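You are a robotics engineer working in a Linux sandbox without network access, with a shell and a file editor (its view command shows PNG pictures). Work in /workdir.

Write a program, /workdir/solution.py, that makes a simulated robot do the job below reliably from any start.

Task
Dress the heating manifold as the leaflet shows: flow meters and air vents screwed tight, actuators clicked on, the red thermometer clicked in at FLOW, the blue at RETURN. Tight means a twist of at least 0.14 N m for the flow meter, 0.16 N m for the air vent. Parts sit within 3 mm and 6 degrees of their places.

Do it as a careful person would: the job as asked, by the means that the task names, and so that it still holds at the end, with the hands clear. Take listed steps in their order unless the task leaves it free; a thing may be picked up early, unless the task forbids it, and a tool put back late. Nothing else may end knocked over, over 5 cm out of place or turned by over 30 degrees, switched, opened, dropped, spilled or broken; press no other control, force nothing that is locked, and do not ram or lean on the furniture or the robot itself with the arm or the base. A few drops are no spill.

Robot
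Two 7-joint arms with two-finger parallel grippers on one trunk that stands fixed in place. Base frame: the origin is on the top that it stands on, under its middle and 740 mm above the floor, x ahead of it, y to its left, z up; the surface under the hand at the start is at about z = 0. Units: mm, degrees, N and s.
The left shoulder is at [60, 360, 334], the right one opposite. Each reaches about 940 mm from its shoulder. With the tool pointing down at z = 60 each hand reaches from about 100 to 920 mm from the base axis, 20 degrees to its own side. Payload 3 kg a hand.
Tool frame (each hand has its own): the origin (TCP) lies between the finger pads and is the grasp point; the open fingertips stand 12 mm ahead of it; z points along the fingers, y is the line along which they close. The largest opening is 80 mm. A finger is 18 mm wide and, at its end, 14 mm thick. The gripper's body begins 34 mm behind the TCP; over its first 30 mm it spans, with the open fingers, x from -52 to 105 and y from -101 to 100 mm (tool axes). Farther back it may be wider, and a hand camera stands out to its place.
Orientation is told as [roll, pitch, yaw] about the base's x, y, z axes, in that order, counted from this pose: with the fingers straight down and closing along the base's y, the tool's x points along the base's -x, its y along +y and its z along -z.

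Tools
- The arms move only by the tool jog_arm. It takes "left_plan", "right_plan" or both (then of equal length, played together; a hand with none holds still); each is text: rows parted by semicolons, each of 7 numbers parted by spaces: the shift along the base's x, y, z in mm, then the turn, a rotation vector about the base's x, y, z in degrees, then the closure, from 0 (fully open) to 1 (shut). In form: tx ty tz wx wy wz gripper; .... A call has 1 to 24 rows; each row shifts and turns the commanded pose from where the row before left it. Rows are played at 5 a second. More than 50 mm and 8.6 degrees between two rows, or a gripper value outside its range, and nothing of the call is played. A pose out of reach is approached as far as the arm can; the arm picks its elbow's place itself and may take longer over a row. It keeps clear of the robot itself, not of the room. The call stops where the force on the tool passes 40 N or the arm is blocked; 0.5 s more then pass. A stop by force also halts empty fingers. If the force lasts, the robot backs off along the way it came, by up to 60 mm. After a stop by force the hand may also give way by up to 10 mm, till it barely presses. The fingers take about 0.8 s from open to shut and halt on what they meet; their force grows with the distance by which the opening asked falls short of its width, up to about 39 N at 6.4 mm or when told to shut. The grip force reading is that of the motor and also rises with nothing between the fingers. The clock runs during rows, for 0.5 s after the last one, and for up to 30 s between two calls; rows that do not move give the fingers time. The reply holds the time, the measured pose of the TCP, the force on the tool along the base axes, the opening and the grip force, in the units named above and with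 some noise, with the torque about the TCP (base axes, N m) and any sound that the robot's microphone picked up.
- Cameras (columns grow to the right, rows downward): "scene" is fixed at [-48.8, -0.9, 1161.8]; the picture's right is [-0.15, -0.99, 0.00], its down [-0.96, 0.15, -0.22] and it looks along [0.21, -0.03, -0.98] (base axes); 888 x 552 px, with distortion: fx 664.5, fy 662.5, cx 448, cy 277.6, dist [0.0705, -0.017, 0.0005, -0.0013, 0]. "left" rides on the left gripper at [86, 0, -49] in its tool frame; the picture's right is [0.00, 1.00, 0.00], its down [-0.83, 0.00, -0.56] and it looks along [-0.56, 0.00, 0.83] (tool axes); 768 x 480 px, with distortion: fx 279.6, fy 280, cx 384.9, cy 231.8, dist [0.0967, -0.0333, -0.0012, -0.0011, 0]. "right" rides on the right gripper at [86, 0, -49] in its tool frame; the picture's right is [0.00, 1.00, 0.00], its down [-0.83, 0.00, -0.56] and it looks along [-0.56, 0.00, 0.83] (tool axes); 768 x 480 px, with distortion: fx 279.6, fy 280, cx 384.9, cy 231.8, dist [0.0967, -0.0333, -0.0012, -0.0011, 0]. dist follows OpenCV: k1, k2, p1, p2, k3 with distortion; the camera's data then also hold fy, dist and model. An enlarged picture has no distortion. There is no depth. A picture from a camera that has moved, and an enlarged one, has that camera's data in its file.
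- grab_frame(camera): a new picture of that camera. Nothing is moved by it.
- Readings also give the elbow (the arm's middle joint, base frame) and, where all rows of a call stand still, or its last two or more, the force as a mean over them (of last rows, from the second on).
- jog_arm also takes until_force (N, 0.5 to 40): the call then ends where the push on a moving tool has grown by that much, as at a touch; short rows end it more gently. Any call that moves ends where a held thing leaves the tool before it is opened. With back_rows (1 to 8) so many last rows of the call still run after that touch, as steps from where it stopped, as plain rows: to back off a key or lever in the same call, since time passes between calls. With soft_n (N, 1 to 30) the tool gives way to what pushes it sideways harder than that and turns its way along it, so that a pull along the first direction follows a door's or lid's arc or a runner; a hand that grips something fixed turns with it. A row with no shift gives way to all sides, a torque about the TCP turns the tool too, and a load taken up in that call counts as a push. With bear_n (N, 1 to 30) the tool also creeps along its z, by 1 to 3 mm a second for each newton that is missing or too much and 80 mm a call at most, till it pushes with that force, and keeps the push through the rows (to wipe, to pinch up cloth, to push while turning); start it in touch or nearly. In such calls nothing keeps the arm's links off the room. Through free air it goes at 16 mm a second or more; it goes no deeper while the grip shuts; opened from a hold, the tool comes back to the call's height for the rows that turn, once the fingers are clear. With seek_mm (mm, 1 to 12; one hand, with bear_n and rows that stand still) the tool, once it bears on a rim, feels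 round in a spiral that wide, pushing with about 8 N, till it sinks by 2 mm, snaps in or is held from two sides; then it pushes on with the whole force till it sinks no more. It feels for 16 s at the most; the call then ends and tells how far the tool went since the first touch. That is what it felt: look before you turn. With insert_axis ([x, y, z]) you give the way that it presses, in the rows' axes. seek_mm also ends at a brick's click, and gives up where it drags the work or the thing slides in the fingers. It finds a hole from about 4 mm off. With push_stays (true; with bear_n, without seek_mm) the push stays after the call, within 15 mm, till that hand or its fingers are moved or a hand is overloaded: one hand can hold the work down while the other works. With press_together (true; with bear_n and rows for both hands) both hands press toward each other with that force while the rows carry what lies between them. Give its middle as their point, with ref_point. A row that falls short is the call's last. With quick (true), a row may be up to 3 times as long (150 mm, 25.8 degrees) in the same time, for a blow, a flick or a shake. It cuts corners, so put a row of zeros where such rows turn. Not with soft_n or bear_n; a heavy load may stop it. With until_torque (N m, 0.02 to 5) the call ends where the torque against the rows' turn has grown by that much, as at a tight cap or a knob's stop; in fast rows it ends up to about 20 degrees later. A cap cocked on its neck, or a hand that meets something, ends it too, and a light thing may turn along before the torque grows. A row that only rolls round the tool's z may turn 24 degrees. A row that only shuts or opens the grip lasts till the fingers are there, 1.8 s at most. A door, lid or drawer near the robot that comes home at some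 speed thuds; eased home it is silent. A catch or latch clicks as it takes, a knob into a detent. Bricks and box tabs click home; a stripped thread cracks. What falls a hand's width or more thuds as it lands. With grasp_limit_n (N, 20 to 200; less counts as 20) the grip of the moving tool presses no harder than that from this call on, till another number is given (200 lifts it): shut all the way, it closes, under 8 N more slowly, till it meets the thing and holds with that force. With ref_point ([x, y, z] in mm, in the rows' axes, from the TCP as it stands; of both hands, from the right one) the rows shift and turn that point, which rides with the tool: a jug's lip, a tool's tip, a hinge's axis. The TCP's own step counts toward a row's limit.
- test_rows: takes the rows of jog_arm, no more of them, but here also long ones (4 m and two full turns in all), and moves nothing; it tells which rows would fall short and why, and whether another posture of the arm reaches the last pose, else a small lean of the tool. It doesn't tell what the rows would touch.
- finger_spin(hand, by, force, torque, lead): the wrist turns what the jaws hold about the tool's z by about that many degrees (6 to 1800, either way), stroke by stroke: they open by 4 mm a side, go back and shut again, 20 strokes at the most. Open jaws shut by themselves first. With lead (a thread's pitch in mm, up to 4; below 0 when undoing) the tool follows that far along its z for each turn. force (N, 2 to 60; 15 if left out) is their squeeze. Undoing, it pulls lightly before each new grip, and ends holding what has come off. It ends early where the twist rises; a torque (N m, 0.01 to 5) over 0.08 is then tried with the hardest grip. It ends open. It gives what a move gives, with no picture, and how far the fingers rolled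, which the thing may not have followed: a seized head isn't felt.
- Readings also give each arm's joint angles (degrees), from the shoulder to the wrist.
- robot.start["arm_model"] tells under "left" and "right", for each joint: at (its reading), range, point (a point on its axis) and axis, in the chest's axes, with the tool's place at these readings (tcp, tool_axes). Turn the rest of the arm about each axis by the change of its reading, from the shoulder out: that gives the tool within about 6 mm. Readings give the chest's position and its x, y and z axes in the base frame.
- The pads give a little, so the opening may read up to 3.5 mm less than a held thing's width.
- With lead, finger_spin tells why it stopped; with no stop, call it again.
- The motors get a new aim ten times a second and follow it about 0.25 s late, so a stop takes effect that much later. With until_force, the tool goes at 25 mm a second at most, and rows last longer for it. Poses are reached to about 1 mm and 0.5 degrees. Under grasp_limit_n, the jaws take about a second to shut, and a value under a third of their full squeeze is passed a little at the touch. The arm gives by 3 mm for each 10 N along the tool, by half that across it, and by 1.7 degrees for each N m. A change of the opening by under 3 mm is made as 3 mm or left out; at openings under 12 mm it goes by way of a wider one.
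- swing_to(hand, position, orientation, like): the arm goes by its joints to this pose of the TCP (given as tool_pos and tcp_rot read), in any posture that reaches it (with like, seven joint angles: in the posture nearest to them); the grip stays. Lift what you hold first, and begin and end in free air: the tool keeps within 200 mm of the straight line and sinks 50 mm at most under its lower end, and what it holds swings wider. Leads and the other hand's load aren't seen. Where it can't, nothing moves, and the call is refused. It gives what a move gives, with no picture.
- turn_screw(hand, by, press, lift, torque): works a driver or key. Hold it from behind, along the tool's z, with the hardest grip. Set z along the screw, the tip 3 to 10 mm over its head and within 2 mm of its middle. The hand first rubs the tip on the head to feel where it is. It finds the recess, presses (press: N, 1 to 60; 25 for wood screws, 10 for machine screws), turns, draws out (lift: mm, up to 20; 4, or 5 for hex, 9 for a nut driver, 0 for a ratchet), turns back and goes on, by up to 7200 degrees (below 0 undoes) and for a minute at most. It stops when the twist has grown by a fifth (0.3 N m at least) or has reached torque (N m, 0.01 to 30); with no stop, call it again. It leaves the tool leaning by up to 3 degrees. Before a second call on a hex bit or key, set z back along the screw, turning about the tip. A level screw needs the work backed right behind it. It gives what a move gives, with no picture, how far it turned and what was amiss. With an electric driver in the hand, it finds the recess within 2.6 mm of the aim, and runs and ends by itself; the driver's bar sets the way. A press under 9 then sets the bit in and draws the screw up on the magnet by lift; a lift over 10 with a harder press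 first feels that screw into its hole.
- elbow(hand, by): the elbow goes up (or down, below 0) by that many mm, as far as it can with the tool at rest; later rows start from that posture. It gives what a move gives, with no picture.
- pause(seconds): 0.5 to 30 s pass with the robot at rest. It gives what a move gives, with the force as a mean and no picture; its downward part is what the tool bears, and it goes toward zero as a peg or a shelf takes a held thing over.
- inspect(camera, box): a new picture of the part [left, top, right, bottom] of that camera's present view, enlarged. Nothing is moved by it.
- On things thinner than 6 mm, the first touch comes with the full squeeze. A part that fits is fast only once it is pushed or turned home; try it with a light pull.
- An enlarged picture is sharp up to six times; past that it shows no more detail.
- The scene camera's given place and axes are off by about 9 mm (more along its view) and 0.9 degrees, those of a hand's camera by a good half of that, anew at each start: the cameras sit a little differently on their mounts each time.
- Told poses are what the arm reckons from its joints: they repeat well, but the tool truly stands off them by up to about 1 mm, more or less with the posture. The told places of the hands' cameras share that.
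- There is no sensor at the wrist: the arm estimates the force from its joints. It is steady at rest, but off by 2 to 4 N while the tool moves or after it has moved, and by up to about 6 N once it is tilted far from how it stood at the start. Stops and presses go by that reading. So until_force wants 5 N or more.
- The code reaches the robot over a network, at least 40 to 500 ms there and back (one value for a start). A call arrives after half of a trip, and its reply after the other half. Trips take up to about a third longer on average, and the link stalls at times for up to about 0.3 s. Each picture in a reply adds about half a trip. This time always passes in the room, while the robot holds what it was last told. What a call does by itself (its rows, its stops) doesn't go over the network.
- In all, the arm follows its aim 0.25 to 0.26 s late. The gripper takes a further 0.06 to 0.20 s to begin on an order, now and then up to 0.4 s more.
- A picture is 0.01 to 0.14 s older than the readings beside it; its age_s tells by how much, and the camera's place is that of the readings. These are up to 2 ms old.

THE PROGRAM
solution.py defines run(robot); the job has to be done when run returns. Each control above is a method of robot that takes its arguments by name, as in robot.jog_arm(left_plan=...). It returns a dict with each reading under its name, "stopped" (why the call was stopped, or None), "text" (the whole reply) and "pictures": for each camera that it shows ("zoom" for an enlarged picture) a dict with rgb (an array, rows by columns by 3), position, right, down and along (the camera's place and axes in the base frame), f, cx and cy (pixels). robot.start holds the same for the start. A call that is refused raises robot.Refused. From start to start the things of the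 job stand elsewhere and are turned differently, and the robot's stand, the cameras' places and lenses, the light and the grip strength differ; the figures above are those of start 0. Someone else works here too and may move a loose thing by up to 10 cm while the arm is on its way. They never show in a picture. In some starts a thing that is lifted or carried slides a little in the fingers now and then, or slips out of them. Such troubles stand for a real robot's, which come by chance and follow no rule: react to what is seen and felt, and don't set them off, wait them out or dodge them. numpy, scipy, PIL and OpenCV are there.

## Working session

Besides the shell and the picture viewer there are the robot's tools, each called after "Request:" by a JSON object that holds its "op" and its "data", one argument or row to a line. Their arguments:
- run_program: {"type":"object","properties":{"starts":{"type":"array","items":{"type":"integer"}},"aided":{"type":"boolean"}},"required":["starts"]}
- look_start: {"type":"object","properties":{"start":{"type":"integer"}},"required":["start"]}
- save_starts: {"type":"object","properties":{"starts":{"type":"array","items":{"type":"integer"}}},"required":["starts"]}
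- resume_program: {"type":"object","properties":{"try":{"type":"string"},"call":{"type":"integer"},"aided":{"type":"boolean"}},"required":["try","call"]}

Start 0 reads:
time: 0.0
left_tool_pos: [542.1, 397.3, 275.5]
left_tcp_rot: [0.0, 0.0, 0.0]
left_wrist_force: [0.0, 0.0, 0.0]
left_torque: [0.0, 0.0, 0.0]
left_grip_width: 80.0
left_gripper_force: 0.1
left_joint angles: [-1.7, -6.9, -2.6, 135.5, -0.4, 51.4, -4.1]
left_elbow: [104.0, 364.9, 658.1]
right_tool_pos: [513.9, -164.9, 306.8]
right_tcp_rot: [-0.1, -0.1, -0.1]
right_wrist_force: [0.0, 0.0, 0.0]
right_torque: [0.0, 0.0, 0.0]
right_grip_width: 80.0
right_gripper_force: 0.0
right_joint angles: [18.5, -7.5, 4.6, 131.2, 0.6, 56.2, 22.9]
right_elbow: [96.0, -341.0, 658.2]
chest position: [-0.0, -0.2, 334.1]
chest axes: [[1.0, 0.0, 0.0], [0.0, 1.0, 0.0], [0.0, 0.0, 1.0]]
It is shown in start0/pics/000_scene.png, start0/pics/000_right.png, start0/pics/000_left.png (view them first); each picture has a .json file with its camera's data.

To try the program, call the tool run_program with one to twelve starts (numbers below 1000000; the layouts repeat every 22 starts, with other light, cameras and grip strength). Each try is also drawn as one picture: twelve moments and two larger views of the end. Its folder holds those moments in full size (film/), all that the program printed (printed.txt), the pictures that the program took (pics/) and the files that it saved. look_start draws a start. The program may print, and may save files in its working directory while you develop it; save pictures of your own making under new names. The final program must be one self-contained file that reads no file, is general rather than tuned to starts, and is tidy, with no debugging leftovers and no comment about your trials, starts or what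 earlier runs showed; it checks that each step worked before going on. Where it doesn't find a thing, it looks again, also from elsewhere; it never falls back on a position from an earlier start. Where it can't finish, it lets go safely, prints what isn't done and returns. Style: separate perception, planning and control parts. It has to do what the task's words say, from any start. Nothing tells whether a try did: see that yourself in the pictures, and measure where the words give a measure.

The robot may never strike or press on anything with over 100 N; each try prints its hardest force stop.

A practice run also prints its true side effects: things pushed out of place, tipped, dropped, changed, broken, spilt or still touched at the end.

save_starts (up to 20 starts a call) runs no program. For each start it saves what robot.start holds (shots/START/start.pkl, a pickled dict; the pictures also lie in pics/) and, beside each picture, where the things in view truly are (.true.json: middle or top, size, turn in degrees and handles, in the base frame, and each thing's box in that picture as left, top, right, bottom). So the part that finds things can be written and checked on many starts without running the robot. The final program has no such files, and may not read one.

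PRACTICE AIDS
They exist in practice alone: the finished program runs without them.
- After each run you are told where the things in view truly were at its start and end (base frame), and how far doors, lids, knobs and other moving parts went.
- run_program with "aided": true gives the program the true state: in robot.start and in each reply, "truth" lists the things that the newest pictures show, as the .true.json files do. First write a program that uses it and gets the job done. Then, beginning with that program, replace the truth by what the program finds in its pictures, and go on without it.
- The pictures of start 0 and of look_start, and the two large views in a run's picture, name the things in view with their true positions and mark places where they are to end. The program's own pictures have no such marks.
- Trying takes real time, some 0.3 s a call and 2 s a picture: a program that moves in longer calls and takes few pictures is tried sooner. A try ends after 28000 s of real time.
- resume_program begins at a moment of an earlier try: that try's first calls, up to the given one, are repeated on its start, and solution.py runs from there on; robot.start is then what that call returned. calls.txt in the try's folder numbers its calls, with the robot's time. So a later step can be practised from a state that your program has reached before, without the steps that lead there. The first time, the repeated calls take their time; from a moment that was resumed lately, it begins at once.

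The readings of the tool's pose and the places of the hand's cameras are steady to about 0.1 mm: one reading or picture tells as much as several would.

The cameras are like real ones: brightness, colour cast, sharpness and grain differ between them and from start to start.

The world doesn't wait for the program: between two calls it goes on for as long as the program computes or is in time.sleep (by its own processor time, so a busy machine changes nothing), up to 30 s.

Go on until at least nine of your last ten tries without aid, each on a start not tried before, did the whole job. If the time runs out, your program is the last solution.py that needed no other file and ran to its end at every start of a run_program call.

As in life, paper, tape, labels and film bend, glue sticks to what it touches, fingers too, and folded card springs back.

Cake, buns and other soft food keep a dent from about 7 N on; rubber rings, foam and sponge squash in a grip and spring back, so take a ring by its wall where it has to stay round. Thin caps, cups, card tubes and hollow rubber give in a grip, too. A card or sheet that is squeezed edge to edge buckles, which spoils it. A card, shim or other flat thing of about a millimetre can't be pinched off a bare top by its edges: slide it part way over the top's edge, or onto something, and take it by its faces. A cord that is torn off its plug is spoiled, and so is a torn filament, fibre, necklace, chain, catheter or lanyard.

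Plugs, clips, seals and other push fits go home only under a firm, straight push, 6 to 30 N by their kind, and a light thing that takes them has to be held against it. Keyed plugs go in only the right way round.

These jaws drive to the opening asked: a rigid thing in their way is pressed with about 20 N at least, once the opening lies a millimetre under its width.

```bash
cd /workdir; ls -laR . | head -50; cat start0/pics/*.json; nproc; free -g; python3 -V; pip list 2>/dev/null
```

```text
.:
total 16
drwxr-xr-x  4 agent agent 4096 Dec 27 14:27 .
drwxr-xr-x 22 root  root  4096 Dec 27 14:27 ..
drwxr-xr-x  2 agent agent 4096 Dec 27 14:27 pics
drwxr-xr-x  3 agent agent 4096 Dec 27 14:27 start0

./pics:
total 8
drwxr-xr-x 2 agent agent 4096 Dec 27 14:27 .
drwxr-xr-x 4 agent agent 4096 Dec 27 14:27 ..

./start0:
total 12
drwxr-xr-x 3 agent agent 4096 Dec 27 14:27 .
drwxr-xr-x 4 agent agent 4096 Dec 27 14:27 ..
drwxr-xr-x 2 agent agent 4096 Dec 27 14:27 pics

./start0/pics:
total 1544
drwxr-xr-x 2 agent agent   4096 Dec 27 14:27 .
drwxr-xr-x 3 agent agent   4096 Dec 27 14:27 ..
-rw-r--r-- 1 agent agent    271 Jan  1  1970 000_left.json
-rw-r--r-- 1 agent agent 366520 Jan  1  1970 000_left.png
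-rw-r--r-- 1 agent agent    269 Jan  1  1970 000_right.json
-rw-r--r-- 1 agent agent 445963 Jan  1  1970 000_right.png
-rw-r--r-- 1 agent agent    272 Jan  1  1970 000_scene.json
-rw-r--r-- 1 agent agent 744410 Jan  1  1970 000_scene.png
{"position": [456.4, 396.5, 324.7], "right": [-0.0003, 1.0, 0.0009], "down": [0.8271, -0.0003, 0.562], "along": [0.562, 0.0009, -0.8271], "f": 279.6, "cx": 384.9, "cy": 231.8, "fy": 280.0, "dist": [0.0967, -0.0333, -0.0012, -0.0011, 0], "model": "radial", "age_s": 0.035}{"position": [426.8, -165.1, 355.4], "right": [0.0017, 1.0, -0.0], "down": [0.8265, -0.0014, 0.563], "along": [0.563, -0.001, -0.8265], "f": 279.6, "cx": 384.9, "cy": 231.8, "fy": 280.0, "dist": [0.0967, -0.0333, -0.0012, -0.0011, 0], "model": "radial", "age_s": 0.043}{"position": [-48.8, -0.9, 1161.8], "right": [-0.1537, -0.9881, 0.0], "down": [-0.9649, 0.15, -0.2154], "along": [0.2128, -0.0331, -0.9765], "f": 664.5, "cx": 448.0, "cy": 277.6, "fy": 662.5, "dist": [0.0705, -0.017, 0.0005, -0.0013, 0], "model": "radial", "age_s": 0.112}2
               total        used        free      shared  buff/cache   available
Mem:               3           0           3           0           0           3
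Swap:              0           0           0
Python 3.13.15
```

View /workdir/start0/pics/000_scene.png

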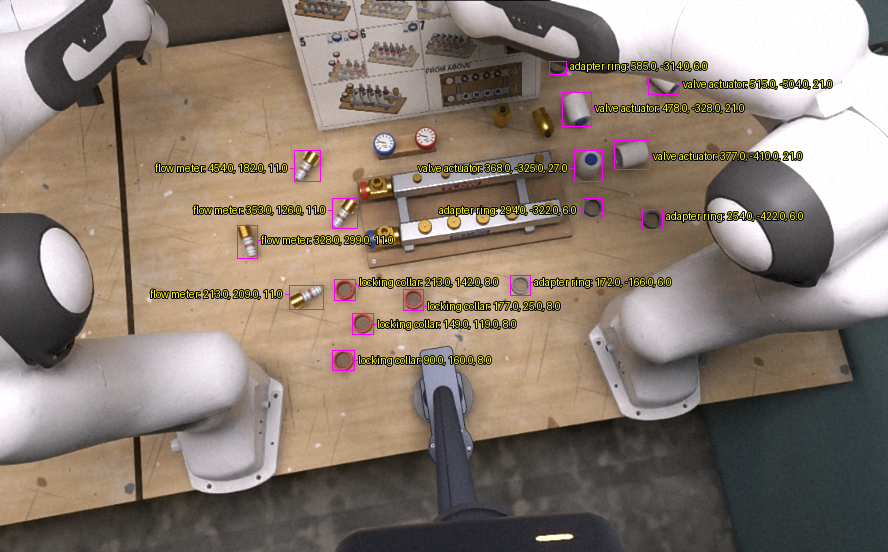

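View /workdir/start0/pics/000_right.png

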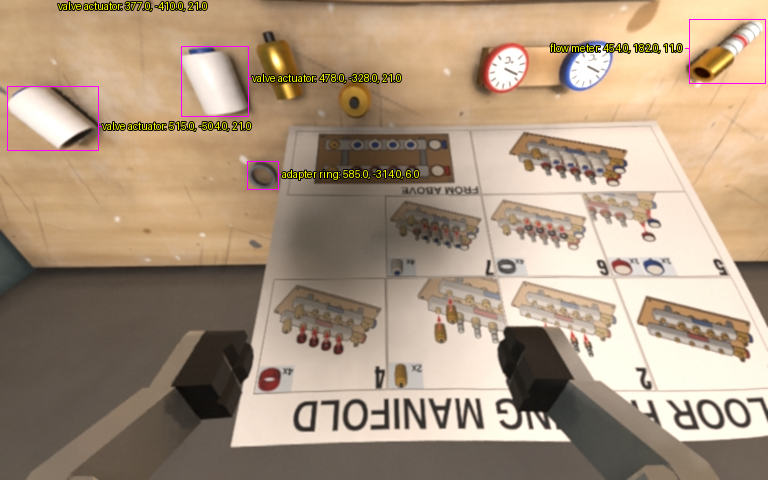

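View /workdir/start0/pics/000_left.png

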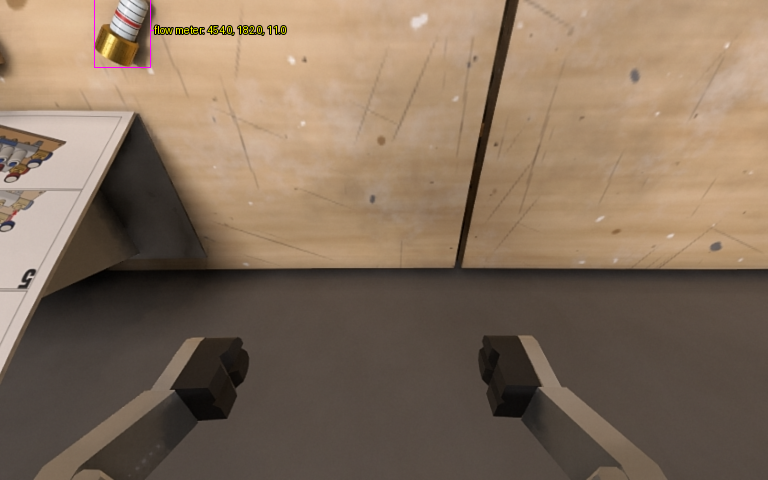

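Request:
{"op": "save_starts", "data": {
  "starts": [0,1,2,3,4,5,6,7,8,9,10,11,12,13,14,15,16,17,18,19]
}}

```text
shots/0: start.pkl, pics/000_scene.true.json, pics/000_right.true.json, pics/000_left.true.json
shots/1: start.pkl, pics/000_scene.true.json, pics/000_right.true.json, pics/000_left.true.json
shots/2: start.pkl, pics/000_scene.true.json, pics/000_right.true.json, pics/000_left.true.json
shots/3: start.pkl, pics/000_scene.true.json, pics/000_right.true.json, pics/000_left.true.json
shots/4: start.pkl, pics/000_scene.true.json, pics/000_right.true.json, pics/000_left.true.json
shots/5: start.pkl, pics/000_scene.true.json, pics/000_right.true.json, pics/000_left.true.json
shots/6: start.pkl, pics/000_scene.true.json, pics/000_right.true.json, pics/000_left.true.json
shots/7: start.pkl, pics/000_scene.true.json, pics/000_right.true.json, pics/000_left.true.json
shots/8: start.pkl, pics/000_scene.true.json, pics/000_right.true.json, pics/000_left.true.json
shots/9: start.pkl, pics/000_scene.true.json, pics/000_right.true.json, pics/000_left.true.json
shots/10: start.pkl, pics/000_scene.true.json, pics/000_right.true.json, pics/000_left.true.json
shots/11: start.pkl, pics/000_scene.true.json, pics/000_right.true.json, pics/000_left.true.json
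shots/12: start.pkl, pics/000_scene.true.json, pics/000_right.true.json, pics/000_left.true.json
shots/13: start.pkl, pics/000_scene.true.json, pics/000_right.true.json, pics/000_left.true.json
shots/14: start.pkl, pics/000_scene.true.json, pics/000_right.true.json, pics/000_left.true.json
shots/15: start.pkl, pics/000_scene.true.json, pics/000_right.true.json, pics/000_left.true.json
shots/16: start.pkl, pics/000_scene.true.json, pics/000_right.true.json, pics/000_left.true.json
shots/17: start.pkl, pics/000_scene.true.json, pics/000_right.true.json, pics/000_left.true.json
shots/18: start.pkl, pics/000_scene.true.json, pics/000_right.true.json, pics/000_left.true.json
shots/19: start.pkl, pics/000_scene.true.json, pics/000_right.true.json, pics/000_left.true.json
```

Request:
{"op": "save_starts", "data": {
  "starts": [20,21,22,23,24,25,26,27,28,29,30,31,32,33,34,35,36,37,38,39]
}}

```text
shots/20: start.pkl, pics/000_scene.true.json, pics/000_right.true.json, pics/000_left.true.json
shots/21: start.pkl, pics/000_scene.true.json, pics/000_right.true.json, pics/000_left.true.json
shots/22: start.pkl, pics/000_scene.true.json, pics/000_right.true.json, pics/000_left.true.json
shots/23: start.pkl, pics/000_scene.true.json, pics/000_right.true.json, pics/000_left.true.json
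shots/24: start.pkl, pics/000_scene.true.json, pics/000_right.true.json, pics/000_left.true.json
shots/25: start.pkl, pics/000_scene.true.json, pics/000_right.true.json, pics/000_left.true.json
shots/26: start.pkl, pics/000_scene.true.json, pics/000_right.true.json, pics/000_left.true.json
shots/27: start.pkl, pics/000_scene.true.json, pics/000_right.true.json, pics/000_left.true.json
shots/28: start.pkl, pics/000_scene.true.json, pics/000_right.true.json, pics/000_left.true.json
shots/29: start.pkl, pics/000_scene.true.json, pics/000_right.true.json, pics/000_left.true.json
shots/30: start.pkl, pics/000_scene.true.json, pics/000_right.true.json, pics/000_left.true.json
shots/31: start.pkl, pics/000_scene.true.json, pics/000_right.true.json, pics/000_left.true.json
shots/32: start.pkl, pics/000_scene.true.json, pics/000_right.true.json, pics/000_left.true.json
shots/33: start.pkl, pics/000_scene.true.json, pics/000_right.true.json, pics/000_left.true.json
shots/34: start.pkl, pics/000_scene.true.json, pics/000_right.true.json, pics/000_left.true.json
shots/35: start.pkl, pics/000_scene.true.json, pics/000_right.true.json, pics/000_left.true.json
shots/36: start.pkl, pics/000_scene.true.json, pics/000_right.true.json, pics/000_left.true.json
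shots/37: start.pkl, pics/000_scene.true.json, pics/000_right.true.json, pics/000_left.true.json
shots/38: start.pkl, pics/000_scene.true.json, pics/000_right.true.json, pics/000_left.true.json
shots/39: start.pkl, pics/000_scene.true.json, pics/000_right.true.json, pics/000_left.true.json
```

```bash
cd /workdir; mkdir -p v; python3 -c "
from PIL import Image
for g in range(4):
    W=Image.new('RGB',(888*2,552*3))
    for i in range(6):
        s=g*6+i
        try: W.paste(Image.open(f'shots/{s}/pics/000_scene.png'),((i%2)*888,(i//2)*552))
        except Exception as e: print(e)
    W.save(f'v/scenes{g}.png')
"; cat shots/0/pics/000_right.true.json
```

```text
{"time_s": 0.0, "things": [{"name": "locking collar", "centre": [149.0, 119.0, 8.0], "size": [34.0, 34.0, 16.0], "yaw": 125.0, "tilt": 0, "foot_top_z": [0.0, 16.0]}, {"name": "adapter ring", "centre": [254.0, -422.0, 6.0], "size": [33.0, 33.0, 11.0], "yaw": 124.0, "tilt": 0, "foot_top_z": [0.0, 11.0]}, {"name": "locking collar", "centre": [90.0, 160.0, 8.0], "size": [34.0, 34.0, 16.0], "yaw": -8.0, "tilt": 0, "foot_top_z": [0.0, 16.0]}, {"name": "adapter ring", "centre": [172.0, -166.0, 6.0], "size": [33.0, 33.0, 11.0], "yaw": -134.0, "tilt": 0, "foot_top_z": [0.0, 11.0]}, {"name": "locking collar", "centre": [213.0, 142.0, 8.0], "size": [34.0, 34.0, 16.0], "yaw": -172.0, "tilt": 0, "foot_top_z": [0.0, 16.0]}, {"name": "adapter ring", "centre": [585.0, -314.0, 6.0], "size": [33.0, 33.0, 11.0], "yaw": 143.0, "tilt": 0, "foot_top_z": [0.0, 11.0], "box": [247, 161, 278, 189]}, {"name": "locking collar", "centre": [177.0, 25.0, 8.0], "size": [34.0, 34.0, 16.0], "yaw": -61.0, "tilt": 0, "foot_top_z": [0.0, 16.0]}, {"name": "adapter ring", "centre": [294.0, -322.0, 6.0], "size": [33.0, 33.0, 11.0], "yaw": -150.0, "tilt":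 0, "foot_top_z": [0.0, 11.0]}, {"name": "flow meter", "centre": [353.0, 126.0, 11.0], "size": [24.0, 24.0, 56.0], "yaw": 136.0, "tilt": 97, "foot_top_z": [-4.0, 26.0]}, {"name": "valve actuator", "centre": [368.0, -325.0, 27.0], "size": [41.0, 41.0, 53.0], "yaw": -66.0, "tilt": 0, "foot_top_z": [0.0, 53.0]}, {"name": "flow meter", "centre": [213.0, 209.0, 11.0], "size": [24.0, 24.0, 56.0], "yaw": -69.0, "tilt": 97, "foot_top_z": [-4.0, 26.0]}, {"name": "valve actuator", "centre": [377.0, -410.0, 21.0], "size": [41.0, 41.0, 53.0], "yaw": -35.0, "tilt": 90, "foot_top_z": [0.0, 41.0], "box": [58, -31, 76, -29]}, {"name": "flow meter", "centre": [454.0, 182.0, 11.0], "size": [24.0, 24.0, 56.0], "yaw": 139.0, "tilt": 97, "foot_top_z": [-4.0, 26.0], "box": [689, 19, 765, 83]}, {"name": "valve actuator", "centre": [478.0, -328.0, 21.0], "size": [41.0, 41.0, 53.0], "yaw": -125.0, "tilt": 90, "foot_top_z": [0.0, 41.0], "box": [181, 46, 248, 116]}, {"name": "flow meter", "centre": [328.0, 299.0, 11.0], "size": [24.0, 24.0, 56.0], "yaw": -170.0, "tilt": 97, "foot_top_z": [-4.0, 26.0]}, {"name": "valve actuator", "centre": [515.0, -504.0, 21.0], "size": [41.0, 41.0, 53.0], "yaw": -98.0, "tilt": 90, "foot_top_z": [0.0, 41.0], "box": [7, 86, 98, 150]}]}
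```

View /workdir/v/scenes0.png

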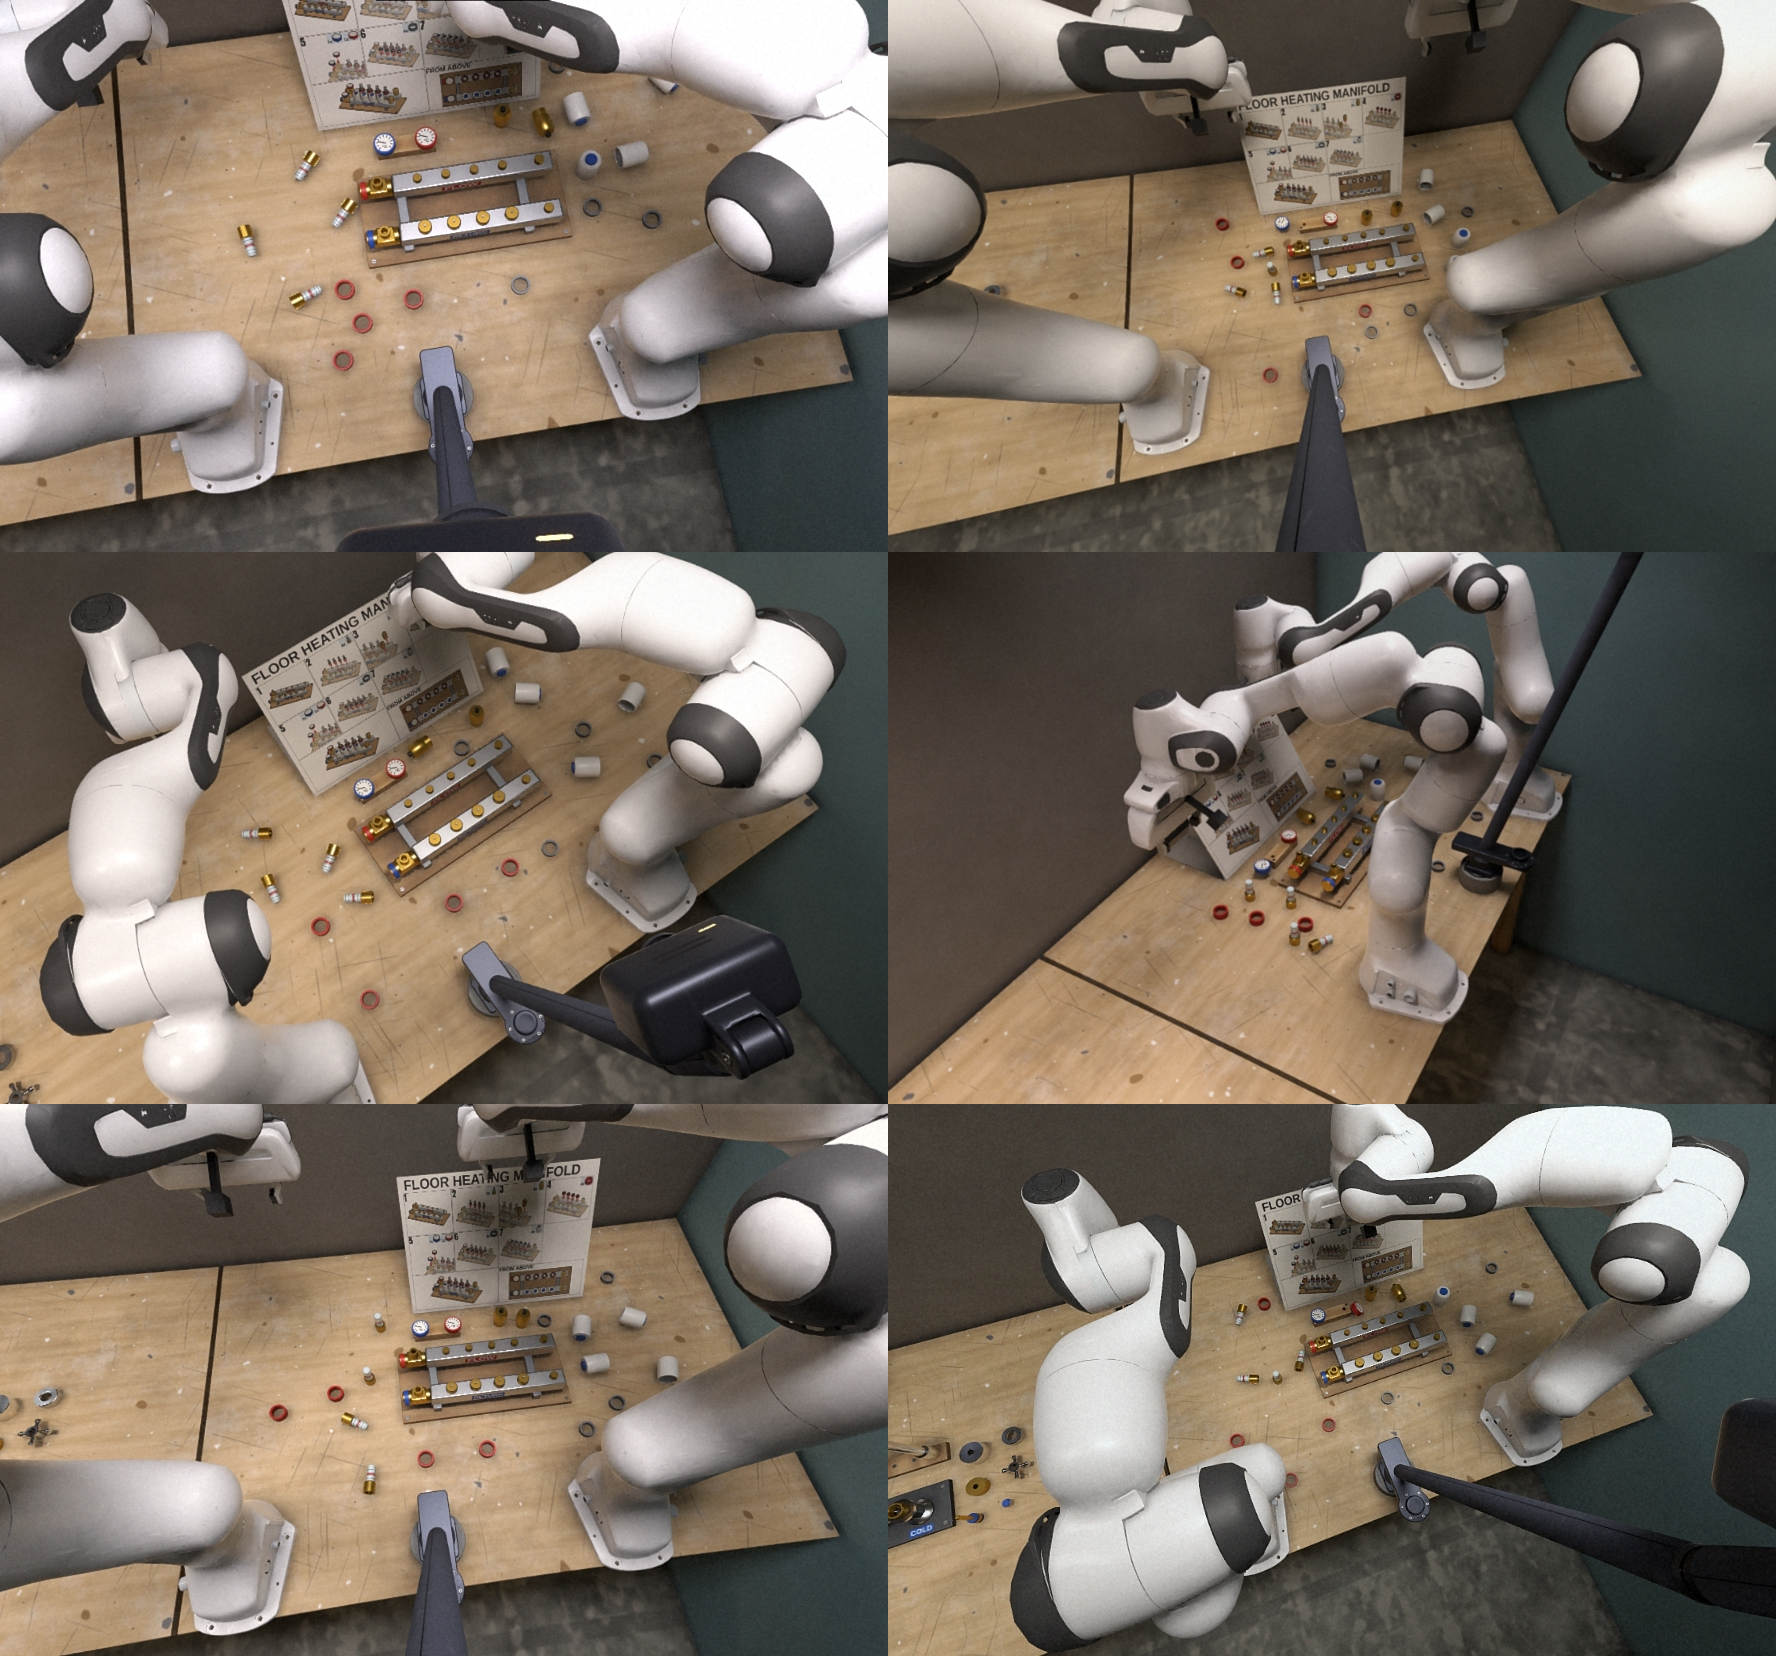

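View /workdir/v/scenes1.png

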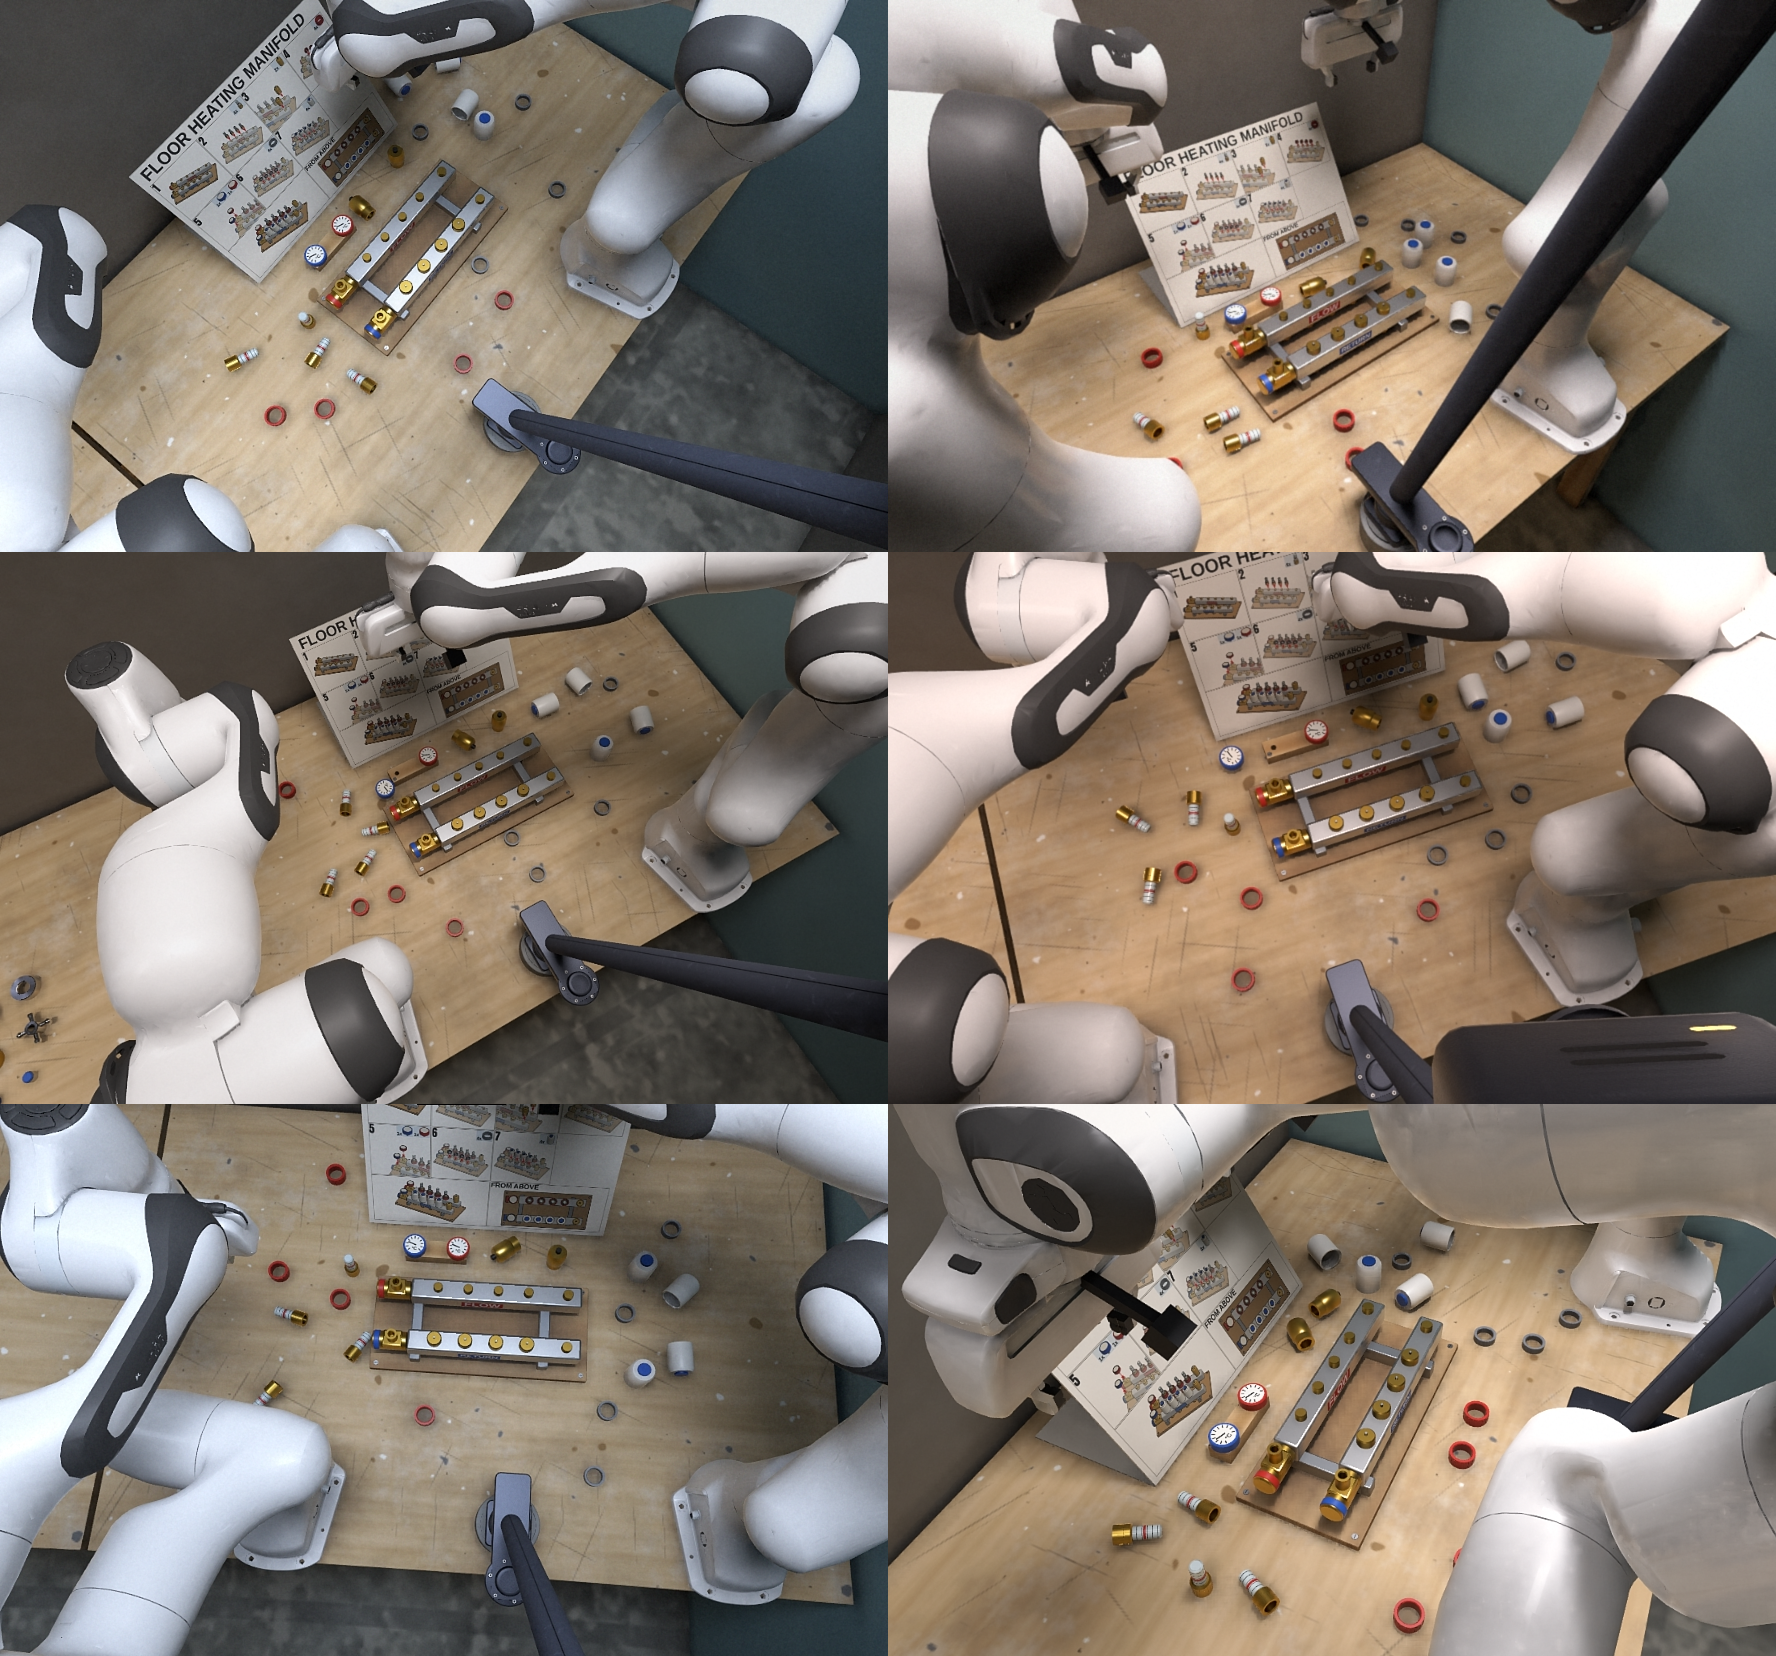

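```bash
cd /workdir; cat > /tmp/a.py <<'E'
import json,pickle,glob,numpy as np,collections
allp=collections.defaultdict(list)
for s in range(40):
    th={}
    for c in ['scene','left','right']:
        for t in json.load(open(f'shots/{s}/pics/000_{c}.true.json'))['things']:
            th[(t['name'],tuple(t['centre']))]=t
    d=pickle.load(open(f'shots/{s}/start.pkl','rb'))
    if s<24: print(s,dict(collections.Counter(k[0] for k in th)),d['left_tool_pos'],d['right_tool_pos'],d['left_tcp_rot'],d['chest position'],d['pictures']['left']['f'],d['pictures']['right']['f'])
    for k,t in th.items(): allp[k[0]].append((s,*t['centre'],t['yaw'],t['tilt']))
import itertools
for k,v in allp.items():
    v=np.array(v); print(k,len(v),v.min(0),v.max(0),collections.Counter(zip(v[:,3],v[:,5])))
E
python3 /tmp/a.py
```

```text
0 {'locking collar': 4, 'adapter ring': 4, 'flow meter': 4, 'valve actuator': 4} [542.1, 397.3, 275.5] [513.9, -164.9, 306.8] [0.0, 0.0, 0.0] [-0.0, -0.2, 334.1] 279.6 279.6
1 {'locking collar': 4, 'adapter ring': 3, 'flow meter': 4, 'valve actuator': 4, 'air vent': 1} [540.6, 144.6, 298.5] [569.3, -375.5, 368.9] [0.0, 0.0, 0.0] [0.1, -0.0, 333.9] 279.6 279.6
2 {'locking collar': 4, 'adapter ring': 4, 'flow meter': 4, 'valve actuator': 4} [629.5, 191.2, 315.6] [518.5, -259.8, 374.5] [-0.1, 0.0, 0.1] [-0.0, -0.2, 333.9] 279.6 279.6
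3 {'locking collar': 3, 'adapter ring': 3, 'flow meter': 4, 'valve actuator': 4, 'air vent': 1, 'red thermometer': 1} [448.4, 500.0, 332.5] [556.6, 57.8, 316.5] [0.0, 0.0, 0.0] [0.0, -0.1, 334.0] 279.6 279.6
4 {'locking collar': 4, 'adapter ring': 4, 'flow meter': 4, 'valve actuator': 4} [517.0, 233.6, 380.3] [561.4, -214.7, 352.7] [0.0, 0.1, -0.1] [0.0, 0.0, 333.9] 279.6 279.6
5 {'locking collar': 4, 'adapter ring': 3, 'flow meter': 4, 'valve actuator': 4, 'air vent': 1} [447.8, 383.6, 353.0] [521.0, -65.0, 320.0] [-0.1, 0.0, 0.0] [0.1, 0.0, 334.0] 279.6 279.6
6 {'locking collar': 4, 'adapter ring': 4, 'flow meter': 4, 'valve actuator': 4} [606.9, 277.0, 276.2] [504.0, -276.3, 299.5] [0.0, 0.0, 0.0] [-0.1, 0.1, 333.8] 279.6 279.6
7 {'locking collar': 4, 'adapter ring': 4, 'flow meter': 4, 'valve actuator': 4} [499.1, 140.9, 339.1] [583.0, -372.2, 352.8] [0.0, 0.0, 0.0] [-0.1, 0.1, 333.9] 279.6 279.6
8 {'locking collar': 4, 'adapter ring': 4, 'flow meter': 4, 'valve actuator': 4} [452.9, 366.8, 319.8] [484.8, -21.8, 366.1] [0.0, 0.0, 0.0] [0.0, -0.0, 334.0] 279.6 279.6
9 {'locking collar': 4, 'adapter ring': 4, 'flow meter': 4, 'valve actuator': 4} [493.4, 156.7, 342.8] [489.4, -210.9, 274.3] [0.0, 0.0, 0.0] [-0.0, 0.0, 334.0] 279.6 279.6
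10 {'locking collar': 4, 'adapter ring': 4, 'flow meter': 4, 'valve actuator': 4} [300.3, 436.5, 324.2] [589.4, 3.1, 316.1] [0.1, 0.1, -0.2] [-0.2, -0.2, 333.9] 279.6 279.6
11 {'locking collar': 4, 'adapter ring': 4, 'flow meter': 4, 'valve actuator': 4} [443.3, 354.1, 367.8] [554.1, -79.6, 287.3] [0.0, 0.2, 0.0] [0.1, 0.0, 334.0] 279.6 279.6
12 {'locking collar': 4, 'adapter ring': 4, 'flow meter': 4, 'valve actuator': 4} [483.9, 202.0, 339.0] [638.6, -266.8, 381.7] [0.0, 0.0, -0.1] [-0.1, -0.1, 334.0] 279.6 279.6
13 {'locking collar': 4, 'adapter ring': 4, 'flow meter': 4, 'valve actuator': 4} [472.0, 219.3, 290.8] [518.7, -170.5, 289.5] [0.0, 0.0, 0.0] [-0.0, -0.1, 334.0] 279.6 279.6
14 {'adapter ring': 3, 'locking collar': 3, 'flow meter': 4, 'valve actuator': 4, 'air vent': 1, 'red thermometer': 1} [643.7, 219.8, 356.8] [511.8, -188.1, 294.8] [0.0, 0.0, 0.0] [0.0, -0.0, 334.1] 279.6 279.6
15 {'locking collar': 4, 'adapter ring': 4, 'flow meter': 4, 'valve actuator': 4} [471.0, 344.3, 277.7] [549.0, -176.5, 334.0] [0.1, 0.1, -0.1] [0.1, -0.0, 334.0] 279.6 279.6
16 {'adapter ring': 3, 'locking collar': 2, 'flow meter': 4, 'valve actuator': 4, 'air vent': 2, 'red thermometer': 1} [438.5, 309.5, 380.1] [594.7, -169.1, 342.4] [0.0, 0.0, 0.0] [-0.1, 0.1, 334.1] 279.6 279.6
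17 {'locking collar': 4, 'adapter ring': 1, 'flow meter': 4, 'valve actuator': 3, 'air vent': 2, 'red thermometer': 1, 'blue thermometer': 1} [542.1, 317.1, 300.6] [600.5, -181.1, 283.6] [0.0, 0.0, 0.0] [-0.0, -0.1, 334.0] 279.6 279.6
18 {'locking collar': 4, 'adapter ring': 4, 'flow meter': 4, 'valve actuator': 4} [482.2, 467.5, 278.8] [482.3, -47.5, 378.9] [0.0, 0.0, 0.0] [-0.1, -0.0, 334.1] 279.6 279.6
19 {'locking collar': 4, 'adapter ring': 4, 'flow meter': 4, 'valve actuator': 4} [563.2, 388.0, 302.2] [554.6, -72.8, 344.2] [0.0, 0.0, 0.0] [-0.1, 0.0, 334.1] 279.6 279.6
20 {'locking collar': 4, 'adapter ring': 4, 'flow meter': 4, 'valve actuator': 4} [495.5, 182.6, 340.1] [483.9, -171.6, 342.0] [0.0, 0.0, 0.0] [-0.0, -0.0, 334.1] 279.6 279.6
21 {'locking collar': 3, 'adapter ring': 4, 'flow meter': 3, 'valve actuator': 4, 'air vent': 1, 'red thermometer': 1} [573.3, 217.2, 362.3] [602.9, -338.1, 350.4] [0.0, 0.0, 0.0] [-0.1, 0.0, 334.0] 279.6 279.6
22 {'locking collar': 4, 'adapter ring': 4, 'flow meter': 4, 'valve actuator': 4} [515.8, 288.7, 337.5] [515.4, -146.3, 285.7] [0.0, 0.0, 0.0] [0.0, 0.0, 333.8] 279.6 279.6
23 {'locking collar': 4, 'adapter ring': 3, 'flow meter': 4, 'valve actuator': 4, 'air vent': 1} [620.3, 211.8, 279.0] [453.0, -248.6, 378.8] [0.0, 0.1, -0.1] [-0.0, 0.1, 334.1] 279.6 279.6
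locking collar 151 [   0.   25. -169.    8. -180.    0.] [ 39. 606. 419.   8. 179.   0.] Counter({(np.float64(8.0), np.float64(0.0)): 151})
adapter ring 146 [   0.   62. -574.    6. -177.    0.] [ 39. 585.  69.   6. 173.   0.] Counter({(np.float64(6.0), np.float64(0.0)): 146})
flow meter 157 [   0.  135.   45.   11. -171.    0.] [ 39. 547. 412.  28. 178.  97.] Counter({(np.float64(11.0), np.float64(97.0)): 117, (np.float64(28.0), np.float64(0.0)): 40})
valve actuator 159 [   0.  209. -590.   21. -179.    0.] [  39.  588. -185.   27.  171.   90.] Counter({(np.float64(21.0), np.float64(90.0)): 112, (np.float64(27.0), np.float64(0.0)): 47})
air vent 19 [   1.  404. -313.   16. -144.    0.] [ 39. 492.  26.  27.  45.  90.] Counter({(np.float64(27.0), np.float64(0.0)): 13, (np.float64(16.0), np.float64(90.0)): 6})
red thermometer 7 [  3. 465. -93.  22. -90.   0.] [ 31. 465. 107.  22. -90.   0.] Counter({(np.float64(22.0), np.float64(0.0)): 7})
blue thermometer 1 [ 17. 465. -17.  22. -90.   0.] [ 17. 465. -17.  22. -90.   0.] Counter({(np.float64(22.0), np.float64(0.0)): 1})
```

```bash
cd /workdir; cat > /tmp/a.py <<'E'
import pickle,numpy as np,cv2
from PIL import Image
def ortho(p,x0,x1,y0,y1,res,z=10):
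    xs=np.arange(x1,x0,-res); ys=np.arange(y1,y0,-res)
    X,Y=np.meshgrid(xs,ys,indexing='ij')
    P=np.stack([X,Y,np.full_like(X,z)],-1)-p['position']
    a=P@p['right']/(P@p['along']); b=P@p['down']/(P@p['along'])
    k1,k2,p1,p2,k3=p['dist']; r2=a*a+b*b; k=1+k1*r2+k2*r2*r2
    u=p['f']*(a*k+2*p1*a*b+p2*(r2+2*a*a))+p['cx']; v=p['fy']*(b*k+p1*(r2+2*b*b)+2*p2*a*b)+p['cy']
    return cv2.remap(p['rgb'],u.astype('f4'),v.astype('f4'),cv2.INTER_CUBIC)
for g in range(2):
    ims=[]
    for s in range(g*12,g*12+12):
        d=pickle.load(open(f'shots/{s}/start.pkl','rb'))
        im=ortho(d['pictures']['scene'],-20.,660.,-640.,480.,1.75)
        for x in range(0,700,100): cv2.line(im,(0,int((660-x)/1.75)),(8,int((660-x)/1.75)),(0,255,0),1)
        for y in range(-600,500,100): cv2.line(im,(int((480-y)/1.75),0),(int((480-y)/1.75),8 if y else 20),(0,255,0),1)
        cv2.putText(im,str(s),(10,30),0,1,(255,0,0),2); ims.append(im)
    Image.fromarray(np.vstack([np.hstack(ims[i*3:i*3+3]) for i in range(4)])).save(f'v/ortho{g}.png')
E
python3 /tmp/a.py
```

```text
(no output)
```

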